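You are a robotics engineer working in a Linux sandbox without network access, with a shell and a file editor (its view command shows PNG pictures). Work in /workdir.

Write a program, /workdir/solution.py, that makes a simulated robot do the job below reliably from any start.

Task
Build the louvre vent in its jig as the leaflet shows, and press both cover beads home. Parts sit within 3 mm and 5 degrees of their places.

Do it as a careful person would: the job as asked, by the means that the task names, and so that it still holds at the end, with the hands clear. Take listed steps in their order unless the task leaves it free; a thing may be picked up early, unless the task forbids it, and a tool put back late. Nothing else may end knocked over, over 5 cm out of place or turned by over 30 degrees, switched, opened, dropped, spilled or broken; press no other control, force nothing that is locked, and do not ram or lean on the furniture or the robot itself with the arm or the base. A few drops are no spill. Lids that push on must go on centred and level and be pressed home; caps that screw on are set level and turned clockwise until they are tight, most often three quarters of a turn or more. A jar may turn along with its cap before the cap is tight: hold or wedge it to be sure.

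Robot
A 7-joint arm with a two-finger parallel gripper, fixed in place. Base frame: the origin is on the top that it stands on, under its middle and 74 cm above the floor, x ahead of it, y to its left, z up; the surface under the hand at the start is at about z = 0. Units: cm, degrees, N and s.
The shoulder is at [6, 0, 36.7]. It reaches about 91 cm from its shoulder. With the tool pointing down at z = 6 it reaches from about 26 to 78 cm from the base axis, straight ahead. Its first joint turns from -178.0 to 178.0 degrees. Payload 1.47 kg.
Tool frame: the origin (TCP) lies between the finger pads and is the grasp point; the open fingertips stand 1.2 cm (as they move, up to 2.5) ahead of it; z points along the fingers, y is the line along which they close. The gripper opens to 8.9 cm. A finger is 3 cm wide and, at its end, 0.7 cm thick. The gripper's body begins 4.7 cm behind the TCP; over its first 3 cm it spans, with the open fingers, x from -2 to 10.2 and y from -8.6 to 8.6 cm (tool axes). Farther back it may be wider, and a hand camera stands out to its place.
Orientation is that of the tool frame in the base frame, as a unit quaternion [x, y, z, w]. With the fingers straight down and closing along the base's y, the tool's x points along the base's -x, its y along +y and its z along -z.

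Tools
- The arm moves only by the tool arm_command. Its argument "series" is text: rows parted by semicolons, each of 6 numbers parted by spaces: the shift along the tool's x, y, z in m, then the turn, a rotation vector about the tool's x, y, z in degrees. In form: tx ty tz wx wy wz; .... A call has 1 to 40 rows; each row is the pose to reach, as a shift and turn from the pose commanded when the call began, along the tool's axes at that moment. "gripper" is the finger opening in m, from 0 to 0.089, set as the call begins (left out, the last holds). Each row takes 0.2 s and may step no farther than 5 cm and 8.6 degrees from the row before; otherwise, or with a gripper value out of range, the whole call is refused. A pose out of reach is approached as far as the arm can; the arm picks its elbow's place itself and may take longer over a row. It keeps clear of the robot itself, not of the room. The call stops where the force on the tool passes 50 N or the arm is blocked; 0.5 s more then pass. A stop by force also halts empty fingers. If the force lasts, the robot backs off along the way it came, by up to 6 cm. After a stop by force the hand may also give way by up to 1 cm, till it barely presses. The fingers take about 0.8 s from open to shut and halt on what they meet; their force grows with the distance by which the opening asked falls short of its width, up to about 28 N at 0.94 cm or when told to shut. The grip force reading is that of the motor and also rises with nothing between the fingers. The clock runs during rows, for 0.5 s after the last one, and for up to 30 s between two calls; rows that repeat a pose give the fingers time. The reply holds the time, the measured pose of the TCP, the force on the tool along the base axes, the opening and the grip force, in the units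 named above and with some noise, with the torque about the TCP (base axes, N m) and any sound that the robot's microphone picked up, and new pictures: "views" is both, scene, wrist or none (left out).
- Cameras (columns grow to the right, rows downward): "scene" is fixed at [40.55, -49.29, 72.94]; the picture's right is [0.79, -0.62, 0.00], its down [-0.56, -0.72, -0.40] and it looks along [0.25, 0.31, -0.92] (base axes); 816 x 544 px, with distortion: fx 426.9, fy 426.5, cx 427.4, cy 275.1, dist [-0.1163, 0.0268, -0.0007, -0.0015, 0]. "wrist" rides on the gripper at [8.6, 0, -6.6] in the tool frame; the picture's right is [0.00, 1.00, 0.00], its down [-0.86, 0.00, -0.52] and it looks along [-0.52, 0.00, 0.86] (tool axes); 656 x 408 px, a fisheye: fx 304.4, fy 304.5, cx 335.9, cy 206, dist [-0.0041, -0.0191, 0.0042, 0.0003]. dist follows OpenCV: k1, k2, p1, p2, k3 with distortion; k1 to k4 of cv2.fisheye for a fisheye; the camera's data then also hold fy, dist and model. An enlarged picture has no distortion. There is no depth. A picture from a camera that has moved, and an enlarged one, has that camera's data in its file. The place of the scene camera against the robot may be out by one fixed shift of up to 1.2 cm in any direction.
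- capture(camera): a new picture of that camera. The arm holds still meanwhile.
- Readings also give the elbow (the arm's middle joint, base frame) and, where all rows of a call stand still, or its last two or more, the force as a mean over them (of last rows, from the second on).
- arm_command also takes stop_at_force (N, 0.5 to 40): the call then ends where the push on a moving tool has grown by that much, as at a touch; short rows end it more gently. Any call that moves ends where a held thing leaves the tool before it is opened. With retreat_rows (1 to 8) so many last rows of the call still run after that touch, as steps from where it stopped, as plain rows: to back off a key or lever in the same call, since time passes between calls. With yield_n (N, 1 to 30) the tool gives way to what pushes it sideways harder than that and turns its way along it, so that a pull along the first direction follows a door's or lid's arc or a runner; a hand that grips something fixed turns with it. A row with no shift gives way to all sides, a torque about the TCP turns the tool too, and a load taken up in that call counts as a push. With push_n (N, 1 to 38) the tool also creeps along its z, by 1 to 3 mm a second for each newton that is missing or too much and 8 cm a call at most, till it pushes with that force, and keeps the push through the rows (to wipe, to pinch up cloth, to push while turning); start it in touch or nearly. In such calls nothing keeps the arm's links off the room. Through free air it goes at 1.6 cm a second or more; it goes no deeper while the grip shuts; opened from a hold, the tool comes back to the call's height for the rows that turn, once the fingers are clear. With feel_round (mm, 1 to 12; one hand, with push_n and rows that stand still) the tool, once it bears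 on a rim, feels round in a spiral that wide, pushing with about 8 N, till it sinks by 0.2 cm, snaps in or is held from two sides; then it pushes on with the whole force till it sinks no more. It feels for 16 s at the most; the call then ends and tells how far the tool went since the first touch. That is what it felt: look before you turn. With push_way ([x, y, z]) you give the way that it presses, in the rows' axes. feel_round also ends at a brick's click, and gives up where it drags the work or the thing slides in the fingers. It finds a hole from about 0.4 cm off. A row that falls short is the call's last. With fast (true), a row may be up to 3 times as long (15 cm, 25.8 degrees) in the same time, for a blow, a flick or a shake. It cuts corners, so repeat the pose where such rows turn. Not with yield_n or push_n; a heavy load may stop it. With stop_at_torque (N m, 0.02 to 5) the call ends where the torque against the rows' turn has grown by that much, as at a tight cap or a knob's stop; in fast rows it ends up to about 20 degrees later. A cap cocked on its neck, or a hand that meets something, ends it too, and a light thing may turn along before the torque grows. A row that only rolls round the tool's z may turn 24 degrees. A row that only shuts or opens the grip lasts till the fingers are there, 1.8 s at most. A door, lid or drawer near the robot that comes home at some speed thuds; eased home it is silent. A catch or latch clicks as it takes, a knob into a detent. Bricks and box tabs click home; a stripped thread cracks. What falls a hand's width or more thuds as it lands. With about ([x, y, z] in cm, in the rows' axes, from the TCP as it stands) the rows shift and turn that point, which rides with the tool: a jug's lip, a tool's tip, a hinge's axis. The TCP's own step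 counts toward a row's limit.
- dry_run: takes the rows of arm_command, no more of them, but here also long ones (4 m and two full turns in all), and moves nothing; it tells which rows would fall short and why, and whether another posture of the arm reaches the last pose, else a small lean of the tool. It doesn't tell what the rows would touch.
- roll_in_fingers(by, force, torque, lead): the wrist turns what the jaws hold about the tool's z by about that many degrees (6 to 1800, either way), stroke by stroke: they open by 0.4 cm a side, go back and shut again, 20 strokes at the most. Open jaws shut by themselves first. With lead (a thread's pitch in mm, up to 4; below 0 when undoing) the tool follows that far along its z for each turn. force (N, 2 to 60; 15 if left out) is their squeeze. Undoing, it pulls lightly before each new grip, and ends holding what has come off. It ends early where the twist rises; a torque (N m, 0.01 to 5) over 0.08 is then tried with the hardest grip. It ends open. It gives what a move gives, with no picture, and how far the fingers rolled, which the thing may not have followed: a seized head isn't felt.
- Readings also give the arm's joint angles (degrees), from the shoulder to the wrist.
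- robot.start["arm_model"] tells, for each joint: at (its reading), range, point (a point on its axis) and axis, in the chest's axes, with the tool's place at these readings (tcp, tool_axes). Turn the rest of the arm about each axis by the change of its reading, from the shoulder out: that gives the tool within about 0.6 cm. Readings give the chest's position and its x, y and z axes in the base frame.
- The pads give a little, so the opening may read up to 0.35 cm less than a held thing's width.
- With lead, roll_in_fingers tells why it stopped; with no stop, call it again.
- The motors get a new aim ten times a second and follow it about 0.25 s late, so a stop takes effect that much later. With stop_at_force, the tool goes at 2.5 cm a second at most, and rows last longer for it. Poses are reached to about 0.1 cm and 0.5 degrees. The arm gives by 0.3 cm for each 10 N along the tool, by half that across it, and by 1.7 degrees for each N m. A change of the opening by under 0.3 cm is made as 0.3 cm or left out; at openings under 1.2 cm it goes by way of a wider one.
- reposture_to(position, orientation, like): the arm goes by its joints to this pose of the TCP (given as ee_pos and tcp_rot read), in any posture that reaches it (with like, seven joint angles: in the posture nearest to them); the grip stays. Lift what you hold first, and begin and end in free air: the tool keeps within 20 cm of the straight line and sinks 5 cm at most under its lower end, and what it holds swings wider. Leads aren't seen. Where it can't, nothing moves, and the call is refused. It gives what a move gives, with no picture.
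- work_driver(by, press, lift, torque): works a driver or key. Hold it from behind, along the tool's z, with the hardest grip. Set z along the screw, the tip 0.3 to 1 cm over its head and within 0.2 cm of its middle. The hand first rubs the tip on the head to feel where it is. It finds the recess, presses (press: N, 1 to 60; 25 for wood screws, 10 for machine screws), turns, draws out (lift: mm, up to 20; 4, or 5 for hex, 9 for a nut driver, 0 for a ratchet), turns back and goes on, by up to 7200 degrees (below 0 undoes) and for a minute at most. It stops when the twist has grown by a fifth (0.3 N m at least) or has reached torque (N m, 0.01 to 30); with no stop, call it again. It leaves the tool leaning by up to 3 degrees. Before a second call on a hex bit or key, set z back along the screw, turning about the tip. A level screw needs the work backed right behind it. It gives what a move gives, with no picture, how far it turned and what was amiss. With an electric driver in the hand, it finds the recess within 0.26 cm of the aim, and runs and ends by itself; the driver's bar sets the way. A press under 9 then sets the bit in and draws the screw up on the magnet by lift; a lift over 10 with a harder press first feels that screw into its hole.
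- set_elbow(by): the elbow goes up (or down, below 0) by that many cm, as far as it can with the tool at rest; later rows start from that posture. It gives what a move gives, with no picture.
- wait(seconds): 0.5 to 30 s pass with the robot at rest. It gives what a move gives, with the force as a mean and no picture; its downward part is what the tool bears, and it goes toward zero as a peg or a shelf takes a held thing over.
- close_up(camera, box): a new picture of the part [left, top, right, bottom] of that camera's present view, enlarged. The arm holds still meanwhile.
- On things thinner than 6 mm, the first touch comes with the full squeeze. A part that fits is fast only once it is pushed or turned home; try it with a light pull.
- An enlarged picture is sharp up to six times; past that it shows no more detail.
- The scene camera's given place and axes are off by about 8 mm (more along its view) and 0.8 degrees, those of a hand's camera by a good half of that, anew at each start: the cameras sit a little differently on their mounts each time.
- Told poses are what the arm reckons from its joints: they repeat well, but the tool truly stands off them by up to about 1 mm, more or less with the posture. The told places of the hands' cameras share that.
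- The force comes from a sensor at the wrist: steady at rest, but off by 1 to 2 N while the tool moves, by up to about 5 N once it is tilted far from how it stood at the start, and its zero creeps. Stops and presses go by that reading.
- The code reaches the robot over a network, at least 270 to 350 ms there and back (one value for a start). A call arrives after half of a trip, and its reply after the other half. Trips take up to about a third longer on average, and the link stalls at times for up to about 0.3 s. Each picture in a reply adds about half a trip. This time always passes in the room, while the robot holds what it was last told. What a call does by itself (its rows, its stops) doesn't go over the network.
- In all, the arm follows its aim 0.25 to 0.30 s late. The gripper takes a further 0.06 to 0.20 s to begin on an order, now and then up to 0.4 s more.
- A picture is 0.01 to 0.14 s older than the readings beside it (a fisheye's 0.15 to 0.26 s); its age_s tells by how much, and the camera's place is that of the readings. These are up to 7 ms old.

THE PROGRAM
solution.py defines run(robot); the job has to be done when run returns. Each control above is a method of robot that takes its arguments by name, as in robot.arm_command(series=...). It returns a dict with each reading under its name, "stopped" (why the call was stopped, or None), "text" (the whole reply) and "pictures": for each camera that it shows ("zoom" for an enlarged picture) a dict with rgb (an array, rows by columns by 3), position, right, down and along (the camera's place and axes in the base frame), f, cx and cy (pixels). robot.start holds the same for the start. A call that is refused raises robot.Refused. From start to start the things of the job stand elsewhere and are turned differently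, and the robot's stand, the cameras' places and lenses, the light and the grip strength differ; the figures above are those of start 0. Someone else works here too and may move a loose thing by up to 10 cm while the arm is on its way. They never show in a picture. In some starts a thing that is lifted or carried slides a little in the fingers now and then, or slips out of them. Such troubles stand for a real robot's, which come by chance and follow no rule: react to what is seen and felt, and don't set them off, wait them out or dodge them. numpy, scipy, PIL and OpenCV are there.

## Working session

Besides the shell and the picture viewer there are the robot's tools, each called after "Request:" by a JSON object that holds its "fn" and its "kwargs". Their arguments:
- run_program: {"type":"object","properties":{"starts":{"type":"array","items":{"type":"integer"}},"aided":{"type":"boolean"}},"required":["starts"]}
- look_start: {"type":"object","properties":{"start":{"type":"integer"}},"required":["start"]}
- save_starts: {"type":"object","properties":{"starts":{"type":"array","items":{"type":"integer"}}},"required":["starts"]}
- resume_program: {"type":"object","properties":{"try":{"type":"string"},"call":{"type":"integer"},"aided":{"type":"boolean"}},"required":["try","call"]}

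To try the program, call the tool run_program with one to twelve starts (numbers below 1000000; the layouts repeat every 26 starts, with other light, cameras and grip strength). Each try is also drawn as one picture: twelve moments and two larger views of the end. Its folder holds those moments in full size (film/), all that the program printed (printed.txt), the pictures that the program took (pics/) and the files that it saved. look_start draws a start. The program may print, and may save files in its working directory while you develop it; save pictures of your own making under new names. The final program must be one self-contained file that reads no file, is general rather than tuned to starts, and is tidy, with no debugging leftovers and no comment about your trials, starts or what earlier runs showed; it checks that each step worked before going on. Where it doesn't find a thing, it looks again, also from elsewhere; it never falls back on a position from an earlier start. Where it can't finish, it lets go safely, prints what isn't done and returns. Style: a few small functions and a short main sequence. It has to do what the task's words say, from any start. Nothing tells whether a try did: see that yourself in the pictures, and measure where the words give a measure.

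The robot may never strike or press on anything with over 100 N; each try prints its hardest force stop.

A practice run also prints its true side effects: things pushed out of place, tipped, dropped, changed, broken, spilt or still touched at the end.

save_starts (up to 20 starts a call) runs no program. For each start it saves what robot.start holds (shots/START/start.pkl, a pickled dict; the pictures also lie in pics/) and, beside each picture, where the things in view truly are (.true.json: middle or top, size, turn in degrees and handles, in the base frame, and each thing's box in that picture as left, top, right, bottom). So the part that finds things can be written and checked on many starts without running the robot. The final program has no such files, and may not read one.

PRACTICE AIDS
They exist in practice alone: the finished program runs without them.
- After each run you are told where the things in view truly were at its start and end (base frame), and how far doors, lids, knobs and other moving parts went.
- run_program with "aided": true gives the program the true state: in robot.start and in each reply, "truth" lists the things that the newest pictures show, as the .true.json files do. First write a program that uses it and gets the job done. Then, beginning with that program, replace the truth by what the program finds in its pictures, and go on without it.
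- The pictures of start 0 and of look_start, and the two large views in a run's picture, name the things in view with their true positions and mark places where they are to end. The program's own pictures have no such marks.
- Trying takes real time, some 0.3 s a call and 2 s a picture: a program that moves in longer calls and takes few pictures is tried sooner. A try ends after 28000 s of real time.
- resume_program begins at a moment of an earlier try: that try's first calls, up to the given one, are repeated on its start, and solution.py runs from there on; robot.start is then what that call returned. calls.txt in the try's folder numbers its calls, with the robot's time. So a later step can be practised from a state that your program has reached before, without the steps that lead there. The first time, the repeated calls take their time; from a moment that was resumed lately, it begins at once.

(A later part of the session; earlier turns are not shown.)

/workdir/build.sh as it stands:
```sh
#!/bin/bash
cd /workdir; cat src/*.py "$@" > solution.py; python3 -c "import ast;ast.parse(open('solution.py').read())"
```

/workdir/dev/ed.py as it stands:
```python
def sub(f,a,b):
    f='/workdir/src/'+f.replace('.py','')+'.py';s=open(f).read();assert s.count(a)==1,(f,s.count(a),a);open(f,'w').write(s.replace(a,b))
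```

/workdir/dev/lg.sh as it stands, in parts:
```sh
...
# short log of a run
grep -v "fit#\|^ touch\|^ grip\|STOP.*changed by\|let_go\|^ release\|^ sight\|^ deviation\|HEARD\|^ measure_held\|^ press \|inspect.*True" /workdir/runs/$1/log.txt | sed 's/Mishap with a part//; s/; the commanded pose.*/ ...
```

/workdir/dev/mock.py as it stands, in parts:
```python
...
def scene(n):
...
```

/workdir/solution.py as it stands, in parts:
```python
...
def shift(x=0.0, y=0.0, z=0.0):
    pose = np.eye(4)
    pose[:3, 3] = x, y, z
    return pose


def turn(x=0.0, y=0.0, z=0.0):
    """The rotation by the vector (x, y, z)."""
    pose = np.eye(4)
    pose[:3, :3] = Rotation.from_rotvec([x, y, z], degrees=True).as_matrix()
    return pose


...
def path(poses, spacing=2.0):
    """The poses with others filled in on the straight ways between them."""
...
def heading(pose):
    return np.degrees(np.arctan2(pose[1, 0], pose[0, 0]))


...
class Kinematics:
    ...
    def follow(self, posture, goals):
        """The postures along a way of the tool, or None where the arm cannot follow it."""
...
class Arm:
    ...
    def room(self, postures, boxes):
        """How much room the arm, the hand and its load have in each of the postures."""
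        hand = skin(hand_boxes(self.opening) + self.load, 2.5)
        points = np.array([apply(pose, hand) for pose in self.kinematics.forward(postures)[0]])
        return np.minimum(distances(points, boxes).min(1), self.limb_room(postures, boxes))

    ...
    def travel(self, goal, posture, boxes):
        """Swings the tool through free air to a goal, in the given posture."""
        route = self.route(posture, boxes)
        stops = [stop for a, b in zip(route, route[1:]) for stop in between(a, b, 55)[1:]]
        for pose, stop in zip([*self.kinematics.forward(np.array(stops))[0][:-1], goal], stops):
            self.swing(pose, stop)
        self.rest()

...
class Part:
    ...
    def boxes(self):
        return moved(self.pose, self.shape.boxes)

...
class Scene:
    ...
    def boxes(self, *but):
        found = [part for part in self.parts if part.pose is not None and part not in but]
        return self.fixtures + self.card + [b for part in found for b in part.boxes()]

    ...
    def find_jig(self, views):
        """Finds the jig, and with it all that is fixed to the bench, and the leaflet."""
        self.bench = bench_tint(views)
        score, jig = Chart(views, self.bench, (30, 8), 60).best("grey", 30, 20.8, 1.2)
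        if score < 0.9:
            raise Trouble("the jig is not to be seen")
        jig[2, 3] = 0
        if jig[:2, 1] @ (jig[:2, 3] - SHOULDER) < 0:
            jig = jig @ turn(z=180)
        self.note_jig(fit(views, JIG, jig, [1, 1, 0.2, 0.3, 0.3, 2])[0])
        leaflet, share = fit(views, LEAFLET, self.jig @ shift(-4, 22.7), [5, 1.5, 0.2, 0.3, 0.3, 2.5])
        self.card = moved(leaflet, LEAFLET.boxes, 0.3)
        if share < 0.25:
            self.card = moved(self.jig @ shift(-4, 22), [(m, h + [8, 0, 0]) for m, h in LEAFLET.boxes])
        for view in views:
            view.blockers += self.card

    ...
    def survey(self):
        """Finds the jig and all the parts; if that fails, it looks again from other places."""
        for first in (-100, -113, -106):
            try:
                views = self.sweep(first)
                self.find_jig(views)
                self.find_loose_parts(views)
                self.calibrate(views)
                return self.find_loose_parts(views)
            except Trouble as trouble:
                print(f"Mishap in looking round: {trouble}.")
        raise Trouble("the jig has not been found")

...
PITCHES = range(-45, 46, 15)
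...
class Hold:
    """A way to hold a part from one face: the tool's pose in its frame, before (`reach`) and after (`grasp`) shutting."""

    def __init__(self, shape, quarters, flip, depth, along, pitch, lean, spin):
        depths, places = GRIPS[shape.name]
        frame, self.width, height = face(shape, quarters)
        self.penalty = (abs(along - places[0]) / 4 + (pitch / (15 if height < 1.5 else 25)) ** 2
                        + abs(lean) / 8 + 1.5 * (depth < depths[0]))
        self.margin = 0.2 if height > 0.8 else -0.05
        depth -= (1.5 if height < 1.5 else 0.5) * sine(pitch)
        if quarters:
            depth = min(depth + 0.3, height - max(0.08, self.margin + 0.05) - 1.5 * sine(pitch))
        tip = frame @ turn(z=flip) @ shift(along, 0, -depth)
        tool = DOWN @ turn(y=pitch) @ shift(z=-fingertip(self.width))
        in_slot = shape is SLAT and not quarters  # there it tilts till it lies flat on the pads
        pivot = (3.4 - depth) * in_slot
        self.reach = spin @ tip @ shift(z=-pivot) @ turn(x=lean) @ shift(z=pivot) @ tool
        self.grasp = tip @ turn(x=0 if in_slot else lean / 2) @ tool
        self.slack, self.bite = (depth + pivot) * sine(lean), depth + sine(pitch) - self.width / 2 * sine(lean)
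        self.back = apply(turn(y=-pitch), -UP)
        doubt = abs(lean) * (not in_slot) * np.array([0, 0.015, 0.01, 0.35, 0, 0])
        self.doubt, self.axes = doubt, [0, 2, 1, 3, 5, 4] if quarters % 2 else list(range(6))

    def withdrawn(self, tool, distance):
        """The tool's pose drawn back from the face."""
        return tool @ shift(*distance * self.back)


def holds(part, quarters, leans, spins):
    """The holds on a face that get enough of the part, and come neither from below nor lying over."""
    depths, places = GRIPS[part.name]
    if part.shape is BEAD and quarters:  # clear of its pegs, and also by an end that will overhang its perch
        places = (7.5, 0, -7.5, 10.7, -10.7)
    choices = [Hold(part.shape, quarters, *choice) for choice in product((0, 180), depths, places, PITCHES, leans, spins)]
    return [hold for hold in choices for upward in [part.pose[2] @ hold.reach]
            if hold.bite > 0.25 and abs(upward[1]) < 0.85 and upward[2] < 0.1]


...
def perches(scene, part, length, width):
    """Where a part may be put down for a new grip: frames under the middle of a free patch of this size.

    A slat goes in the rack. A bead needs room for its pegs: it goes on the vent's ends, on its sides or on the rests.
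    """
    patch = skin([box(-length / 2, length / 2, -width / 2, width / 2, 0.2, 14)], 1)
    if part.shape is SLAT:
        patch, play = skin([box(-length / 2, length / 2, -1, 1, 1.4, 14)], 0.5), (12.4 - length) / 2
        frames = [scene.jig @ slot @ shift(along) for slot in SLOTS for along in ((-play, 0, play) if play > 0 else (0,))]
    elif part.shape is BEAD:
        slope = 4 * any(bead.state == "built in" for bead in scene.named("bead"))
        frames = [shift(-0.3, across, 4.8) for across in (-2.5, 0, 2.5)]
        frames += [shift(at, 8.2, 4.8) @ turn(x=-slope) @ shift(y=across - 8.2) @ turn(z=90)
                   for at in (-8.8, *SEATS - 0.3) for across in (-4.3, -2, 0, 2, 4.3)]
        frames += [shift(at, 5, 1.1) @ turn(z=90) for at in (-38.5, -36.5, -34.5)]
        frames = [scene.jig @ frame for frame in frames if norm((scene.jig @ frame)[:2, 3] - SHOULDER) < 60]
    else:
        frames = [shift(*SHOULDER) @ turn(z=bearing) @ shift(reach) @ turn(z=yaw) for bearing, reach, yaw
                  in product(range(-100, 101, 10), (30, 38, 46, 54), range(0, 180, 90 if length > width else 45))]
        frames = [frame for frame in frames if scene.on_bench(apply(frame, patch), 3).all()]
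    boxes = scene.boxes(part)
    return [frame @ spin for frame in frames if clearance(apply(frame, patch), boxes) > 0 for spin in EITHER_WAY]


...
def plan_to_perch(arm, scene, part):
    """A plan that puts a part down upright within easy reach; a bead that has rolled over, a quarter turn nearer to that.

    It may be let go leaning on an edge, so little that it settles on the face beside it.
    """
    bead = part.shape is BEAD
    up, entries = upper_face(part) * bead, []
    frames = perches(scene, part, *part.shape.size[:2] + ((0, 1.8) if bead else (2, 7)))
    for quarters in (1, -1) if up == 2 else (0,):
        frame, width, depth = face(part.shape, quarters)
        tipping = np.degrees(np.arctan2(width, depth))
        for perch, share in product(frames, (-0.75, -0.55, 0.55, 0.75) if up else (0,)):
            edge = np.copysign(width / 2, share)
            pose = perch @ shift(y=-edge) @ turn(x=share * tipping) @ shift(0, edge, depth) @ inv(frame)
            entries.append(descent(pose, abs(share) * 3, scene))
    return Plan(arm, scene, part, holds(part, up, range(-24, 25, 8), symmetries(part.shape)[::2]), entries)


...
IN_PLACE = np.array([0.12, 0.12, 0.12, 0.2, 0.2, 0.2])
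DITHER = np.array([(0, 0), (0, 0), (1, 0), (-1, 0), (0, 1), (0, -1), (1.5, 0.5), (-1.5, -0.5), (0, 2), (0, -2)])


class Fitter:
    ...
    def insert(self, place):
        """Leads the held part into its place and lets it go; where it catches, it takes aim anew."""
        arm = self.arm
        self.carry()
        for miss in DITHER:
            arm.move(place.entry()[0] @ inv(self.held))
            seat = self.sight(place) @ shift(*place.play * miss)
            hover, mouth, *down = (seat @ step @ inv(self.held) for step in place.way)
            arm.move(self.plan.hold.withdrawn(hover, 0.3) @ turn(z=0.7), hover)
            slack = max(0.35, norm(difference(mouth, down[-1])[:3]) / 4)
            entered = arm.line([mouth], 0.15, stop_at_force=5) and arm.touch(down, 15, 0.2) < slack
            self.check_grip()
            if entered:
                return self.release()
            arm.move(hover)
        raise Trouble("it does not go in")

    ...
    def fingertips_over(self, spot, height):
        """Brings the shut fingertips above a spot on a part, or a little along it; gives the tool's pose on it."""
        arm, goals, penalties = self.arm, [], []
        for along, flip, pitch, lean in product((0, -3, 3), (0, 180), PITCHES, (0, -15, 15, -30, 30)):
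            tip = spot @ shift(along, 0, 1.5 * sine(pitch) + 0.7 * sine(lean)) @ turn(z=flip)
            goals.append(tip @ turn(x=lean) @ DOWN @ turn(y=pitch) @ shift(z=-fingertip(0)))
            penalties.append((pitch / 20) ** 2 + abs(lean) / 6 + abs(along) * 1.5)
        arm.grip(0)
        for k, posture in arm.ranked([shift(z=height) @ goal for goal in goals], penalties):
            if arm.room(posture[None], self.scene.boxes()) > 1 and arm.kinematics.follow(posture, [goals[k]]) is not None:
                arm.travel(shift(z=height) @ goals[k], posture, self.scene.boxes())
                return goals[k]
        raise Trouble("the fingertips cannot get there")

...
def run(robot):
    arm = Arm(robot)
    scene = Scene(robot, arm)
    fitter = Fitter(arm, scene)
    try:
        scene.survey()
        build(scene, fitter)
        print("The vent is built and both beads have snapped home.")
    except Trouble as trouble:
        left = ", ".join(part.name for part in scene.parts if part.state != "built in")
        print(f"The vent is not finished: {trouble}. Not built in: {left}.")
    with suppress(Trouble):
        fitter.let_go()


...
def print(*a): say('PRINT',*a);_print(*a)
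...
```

View /workdir/runs/026_start121/film.png

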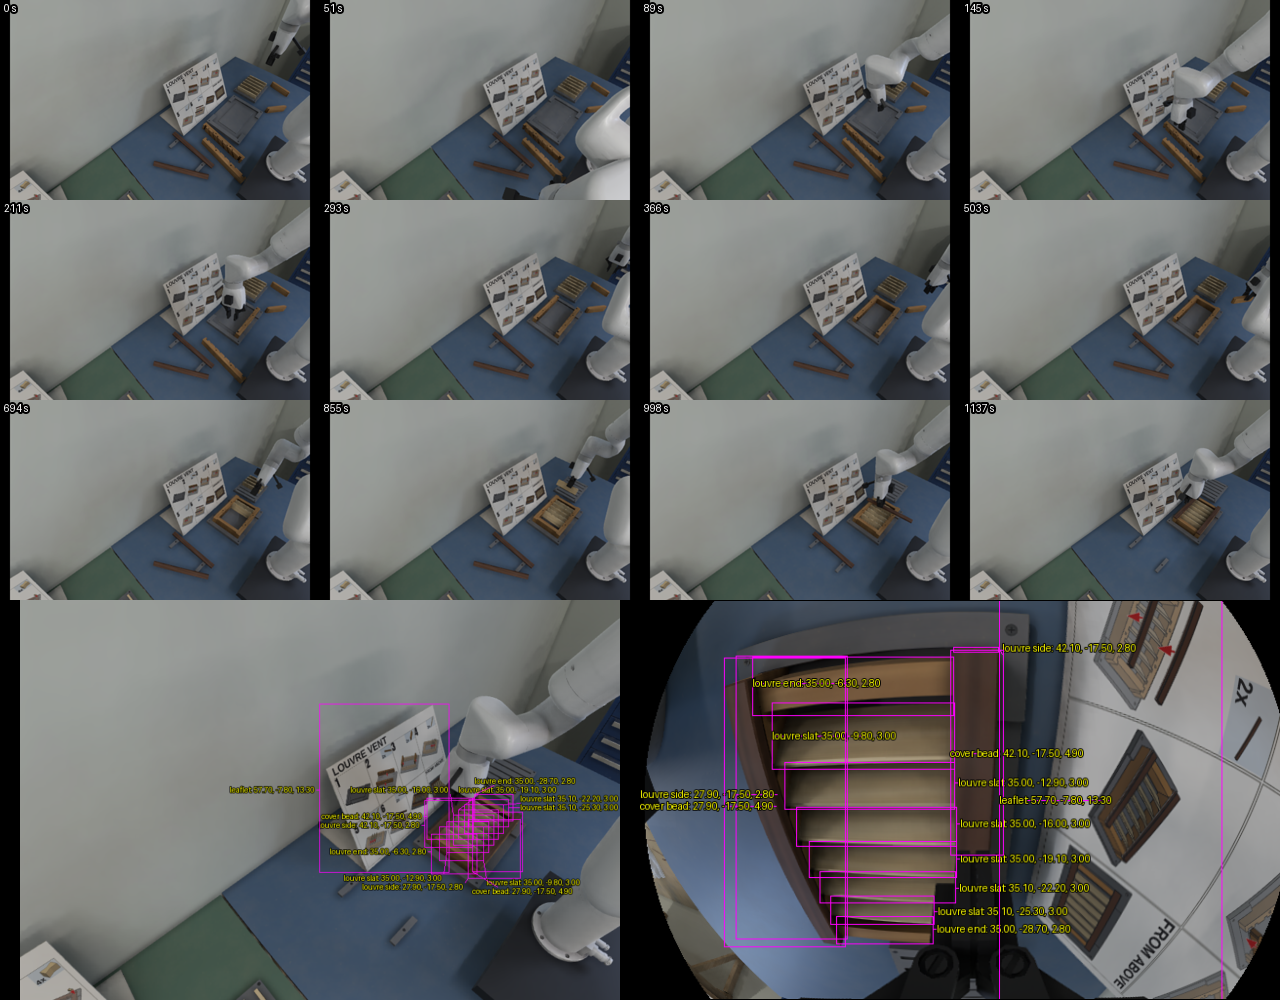

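```bash
cd /workdir && cp -r src dev/src_c10; python3 dev/s1.py 26 | tail -3 | cut -c1-600; for r in 026_start121 025_start94; do echo "--- $r"; sed -n '/== end/,/== slat/p' runs/$r/log.txt | grep "pick\|sight\|measure_held\|PRINT\|STOP.*changed" | sed 's/ t[0-9.]* / /; s/   */ /g; s/arm_command stopped in//; s/: the force.*got//' | cut -c1-90 | awk '/measure_held/{m=$0;sub(/.*slid/,"",m);next} /sight/{printf "\n%s %s",m,$0;next} /pick|PRINT/{printf "\n%s",$0;next} {printf "%s",$0}' | cut -c1-170 | head -22; echo; done
```

```text
side 
end 26:105=Y...Y 26:109=.Y.......Y 26:112=Y...Y 26:114=Y....Y 26:115=...YY 26:119=.YY 26:121=.Y.........NY
slat 26:112=Y.YY.YYY 26:114=...Y...Y.YYYY
--- 026_start121

 pick c151 grasp [ 1. -0. -0.07 0. 0. 0. ] to [11.16 0. 4.8 ] roll 0
 [-0.08 0.04 -0.52 -0.02 -2.83 -0.08]  sight c160 seat [ 0.01 0.02 0.02 0.03 -0.03 0.07] STOP 162  row 6 [0.9, -0.5, -1.5]
 [-0.08 0.02 -0.52 -0.03 -2.87 0.03]  sight c168 seat [ 0.01 -0.01 0.05 -0. -0.03 0.17]
 pick c192 grasp [ 1.64 -0. -0.11 0. -15. 0. ] to [-11.24 0. 4.8 ] roll 0
 [-0.02 0.03 -0.04 -0. -0.05 0.07]  sight c201 seat [ 0.01 -0.02 0.05 0.06 -0.01 0.07] STOP 203  row 6 [1.0, -0.3, -1.1]
 [-0.03 0.02 -0.01 0.01 0.01 0.11]  sight c209 seat [ 0.02 -0.03 0.07 0.13 -0.03 -0.06] STOP 211  row 6 [0.8, -0.5, -0.3]
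 [-0.03 0.02 -0. 0.04 0.04 0.15]  sight c217 seat [ 0.03 -0.03 0.08 0.16 -0.01 -0.1 ] STOP 219  row 6 [0.5, -0.9, -0.7]
 [-0.03 0.01 -0.01 0.06 0.01 0.16]  sight c225 seat [ 0.02 -0.04 0.07 0.15 0.01 -0.09] STOP 227  row 5 [0.7, -0.5, 0.0]
 [-0.03 0.01 -0.01 0.07 -0.06 0.15]  sight c233 seat [ 0.04 -0.05 0.09 0.18 -0.04 -0.09] STOP 235  row 6 [0.5, -0.6, -0.5]
 [-0.03 0.02 -0.01 0.09 -0.07 0.12]  sight c241 seat [ 0.03 -0.04 0.09 0.18 -0.06 -0.1 ] STOP 243  row 6 [0.6, -0.9, -0.4]
 [-0.03 0.01 -0.01 0.1 -0.09 0.12]  sight c249 seat [ 0.02 -0.05 0.09 0.16 -0.02 -0.08] STOP 251  row 5 [0.8, -0.9, -0.7]
 [-0.04 0.01 -0.02 0.11 -0.21 0.1 ]  sight c257 seat [ 0.02 -0.04 0.07 0.14 -0.04 -0.08] STOP 259  row 6 [0.9, -0.6, -1.2]
 [-0.04 0.03 -0.01 0.13 -0.23 0.04]  sight c265 seat [ 0.01 -0.04 0.08 0.09 -0.05 -0.03] STOP 267  row 5 [0.5, -1.4, -0.4]
 [-0.04 0.03 -0.01 0.13 -0.22 0.03]  sight c273 seat [ 0.04 -0.05 0.07 0.1 -0.04 -0.05] STOP 275  row 5 [0.4, 0.0, 0.1]
PRINT Mishap with a part (end): it does not go in. STOP 283  row 33 [0.6, -0.8, -1.0]
 pick c301 grasp [ 1.64 -0. -0.11 0. -15. 0. ] to [-11.24 0. 4.8 ] roll 0
 [ 0.01 0.02 -0.01 0.03 -0.02 0.05]  sight c310 seat [-0. -0.05 0.06 0.09 -0.02 -0.05]

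--- 025_start94

 pick c134 grasp [ 1. -0. -0.07 0. 0. 0. ] to [11.16 0. 4.8 ] roll 0
 [-0.09 0.02 -0.02 0.02 -0.2 0.01]  sight c143 seat [ 0.02 0.04 0.03 -0.12 -0. 0.04] STOP 145  row 5 [-0.5, 0.3, 0.0]
 [-0.1 0.01 -0.03 0.03 -0.37 0.08]  sight c151 seat [ 0.03 0.03 0.02 -0.12 -0.01 0.07] STOP 153  row 5 [-0.4, 0.4, -0.1]
 [-0.12 0.01 -0.01 0.03 -0.34 0.07]  sight c159 seat [-0. 0.02 0.04 -0.1 -0. 0.07] STOP 161  row 5 [-0.3, 0.0, 0.5]
 [-0.11 0.01 -0.03 0.04 -0.53 0.06]  sight c167 seat [ 0.04 0.03 0.03 -0.12 0.02 0.07] STOP 169  row 5 [0.3, -0.1, -0.7]
 [-0.12 0.03 -0.01 0.05 -0.51 -0.03]  sight c175 seat [-0.01 0.03 0.05 -0.12 -0. 0.07] STOP 177  row 6 [0.0, -0.1, 0.0]
 [-0.12 0.03 -0.02 0.06 -0.59 -0.04]  sight c183 seat [ 0. 0.05 0.03 -0.12 0.01 0.07] STOP 185  row 5 [0.3, -0.3, -0.3]
 [-0.12 0.02 -0.02 0.05 -0.65 0.03]  sight c191 seat [-0. 0.02 0.04 -0.11 0.01 0.08] STOP 193  row 5 [-0.3, -0.4, 0.4]
 [-0.12 0.01 -0.02 0.04 -0.76 -0. ]  sight c199 seat [-0.02 -0.01 0.04 -0.12 0.01 0.07] STOP 201  row 5 [0.4, -0.1, -0.6]
 [-0.12 0.02 -0.02 0.04 -0.81 -0.03]  sight c207 seat [-0.02 0.02 0. -0.12 -0.06 0.08] STOP 209  row 6 [0.0, 0.1, 0.1]
 [-0.14 0.02 -0.01 0.03 -0.88 -0.04]  sight c215 seat [-0. 0.01 0.03 -0.11 -0.02 0.07]
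 pick c242 grasp [ 1.64 -0. -0.11 0. -15. 0. ] to [-11.24 0. 4.8 ] roll 0
 [-0. 0.02 0.01 0.03 0.09 0.03]  sight c251 seat [-0.03 -0.06 0.04 0.09 -0.05 0.09] STOP 253  row 5 [-0.4, -0.2, -0.2]
 [-0.01 0.01 0.01 0.04 -0.03 0.04]  sight c259 seat [ 0. -0.11 0.01 0.08 -0.08 0.05] STOP 261  row 5 [-0.6, 0.3, -0.1]
 [-0. 0.02 0. 0.05 -0.04 -0.01]  sight c267 seat [-0.02 -0.07 0.03 0.06 -0.08 0.06]
```

```bash
cd /workdir && python3 - <<'EOF'
import sys; sys.path.insert(0,'dev')
from ed import sub
sub('60_work','''DITHER = np.array([(0, 0), (0, 0), (1, 0), (-1, 0), (0, 1), (0, -1), (1.5, 0.5), (-1.5, -0.5), (0, 2), (0, -2)])
''','''# Where a part catches, the aim is varied by these multiples of its play: along, across and in its heading.
DITHER = np.array([(0, 0, 0), (0, 0, 0), (-1, 0, 0), (1, 0, 0), (0, 1, 0), (0, -1, 0), (0, 0, 6), (0, 0, -6),
                   (1.5, 0.5, 0), (-1.5, -0.5, 0), (0, 2, 0), (0, -2, 0)])
''')
sub('60_work','''        for miss in DITHER:
''','''        for x, y, yaw in place.play * DITHER:
''')
sub('60_work','''@ shift(*place.play * miss)''','''@ shift(x, y) @ turn(z=yaw)''')
sub('60_work','''            if arm.room(posture[None], self.scene.boxes()) > 1 and arm.kinematics.follow(posture, [goals[k]]) is not None:
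                arm.travel(shift(z=height) @ goals[k], posture, self.scene.boxes())
''','''            if arm.room(posture[None], boxes) > 1 and arm.kinematics.follow(posture, [goals[k]]) is not None:
                arm.travel(shift(z=height) @ goals[k], posture, boxes)
''')
sub('60_work','''        arm, goals, penalties = self.arm, [], []
''','''        arm, boxes, goals, penalties = self.arm, self.scene.boxes(), [], []
''')
sub('50_plan','''    """A way to hold a part from one face: the tool's pose in its frame, before (`reach`) and after (`grasp`) shutting."""
''','''    """A way to hold a part from one of its faces.

    `reach` and `grasp` are the tool's poses in the part's frame before and after the fingers shut.
    `bite` tells how much of the part they get, `doubt` how far it may shift as they do.
    """
''')
sub('50_plan','''    choices = [Hold(part.shape, quarters, *choice) for choice in product((0, 180), depths, places, PITCHES, leans, spins)]
''','''    choices = [Hold(part.shape, quarters, *choice)
               for choice in product((0, 180), depths, places, PITCHES, leans, spins)]
''')
sub('50_plan','''        frames = [scene.jig @ slot @ shift(along) for slot in SLOTS for along in ((-play, 0, play) if play > 0 else (0,))]
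''','''        frames = [scene.jig @ slot @ shift(along)
                  for slot in SLOTS for along in ((-play, 0, play) if play > 0 else (0,))]
''')
sub('50_plan','''    """A plan that puts a part down upright within easy reach; a bead that has rolled over, a quarter turn nearer to that.

    It may be let go leaning on an edge, so little that it settles on the face beside it.
''','''    """A plan that puts a part down upright within easy reach.

    A bead that has rolled over is turned back by a quarter at a time. It is let go leaning on an edge,
    so little that it settles on the face beside it.
''')
sub('40_scene','''        if share < 0.25:
''','''        if share < 0.25:  # its edges are unclear, so a wider strip behind the jig is kept out of
''')
sub('70_main','''    except Trouble as trouble:''','''    except (Trouble, robot.Refused) as trouble:''')
sub('70_main','''    with suppress(Trouble):''','''    with suppress(Trouble, robot.Refused):''')
EOF
./build.sh; awk 'length>120{print FILENAME": "FNR": "length}' src/*.py; cat > dev/unused.py <<'EOF'
import ast,collections,re
src=open('/workdir/solution.py').read();t=ast.parse(src)
loads=collections.Counter()
for n in ast.walk(t):
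    if isinstance(n,ast.Name) and isinstance(n.ctx,ast.Load): loads[n.id]+=1
    if isinstance(n,ast.Attribute) and isinstance(n.ctx,ast.Load): loads[n.attr]+=1
for n in ast.walk(t):
    if isinstance(n,(ast.FunctionDef,ast.ClassDef)) and not loads[n.name] and not n.name.startswith('__'): print('unused def',n.name)
    if isinstance(n,ast.Attribute) and isinstance(n.ctx,ast.Store) and not loads[n.attr]: print('unused attr',n.attr)
    if isinstance(n,ast.alias) and not loads[n.asname or n.name]: print('unused import',n.name)
    if isinstance(n,ast.Name) and isinstance(n.ctx,ast.Store) and not loads[n.id] and n.id!='_': print('unused name',n.id,n.lineno)
    if isinstance(n,ast.FunctionDef):
        used={m.id for m in ast.walk(n) if isinstance(m,ast.Name) and isinstance(m.ctx,ast.Load)}
        for a in [a.arg for a in n.args.args]+[m.id for m in ast.walk(n) if isinstance(m,ast.Name) and isinstance(m.ctx,ast.Store)]:
            if a not in used and a not in('self','_'): print('unused local',n.name,a)
        if n.end_lineno-n.lineno>24: print('long',n.name,n.end_lineno-n.lineno)
EOF
python3 dev/unused.py; wc -l solution.py
```

```text
1680 solution.py
```

```bash
cd /workdir && ./build.sh && wc -l solution.py && python3 -m py_compile solution.py && grep -n "open(\|pickle\|imwrite\|np.save\|np.load" solution.py; ls
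```

```text
1680 solution.py
__pycache__
build.sh
dev
pics
runs
shots
solution.py
src
start0
```

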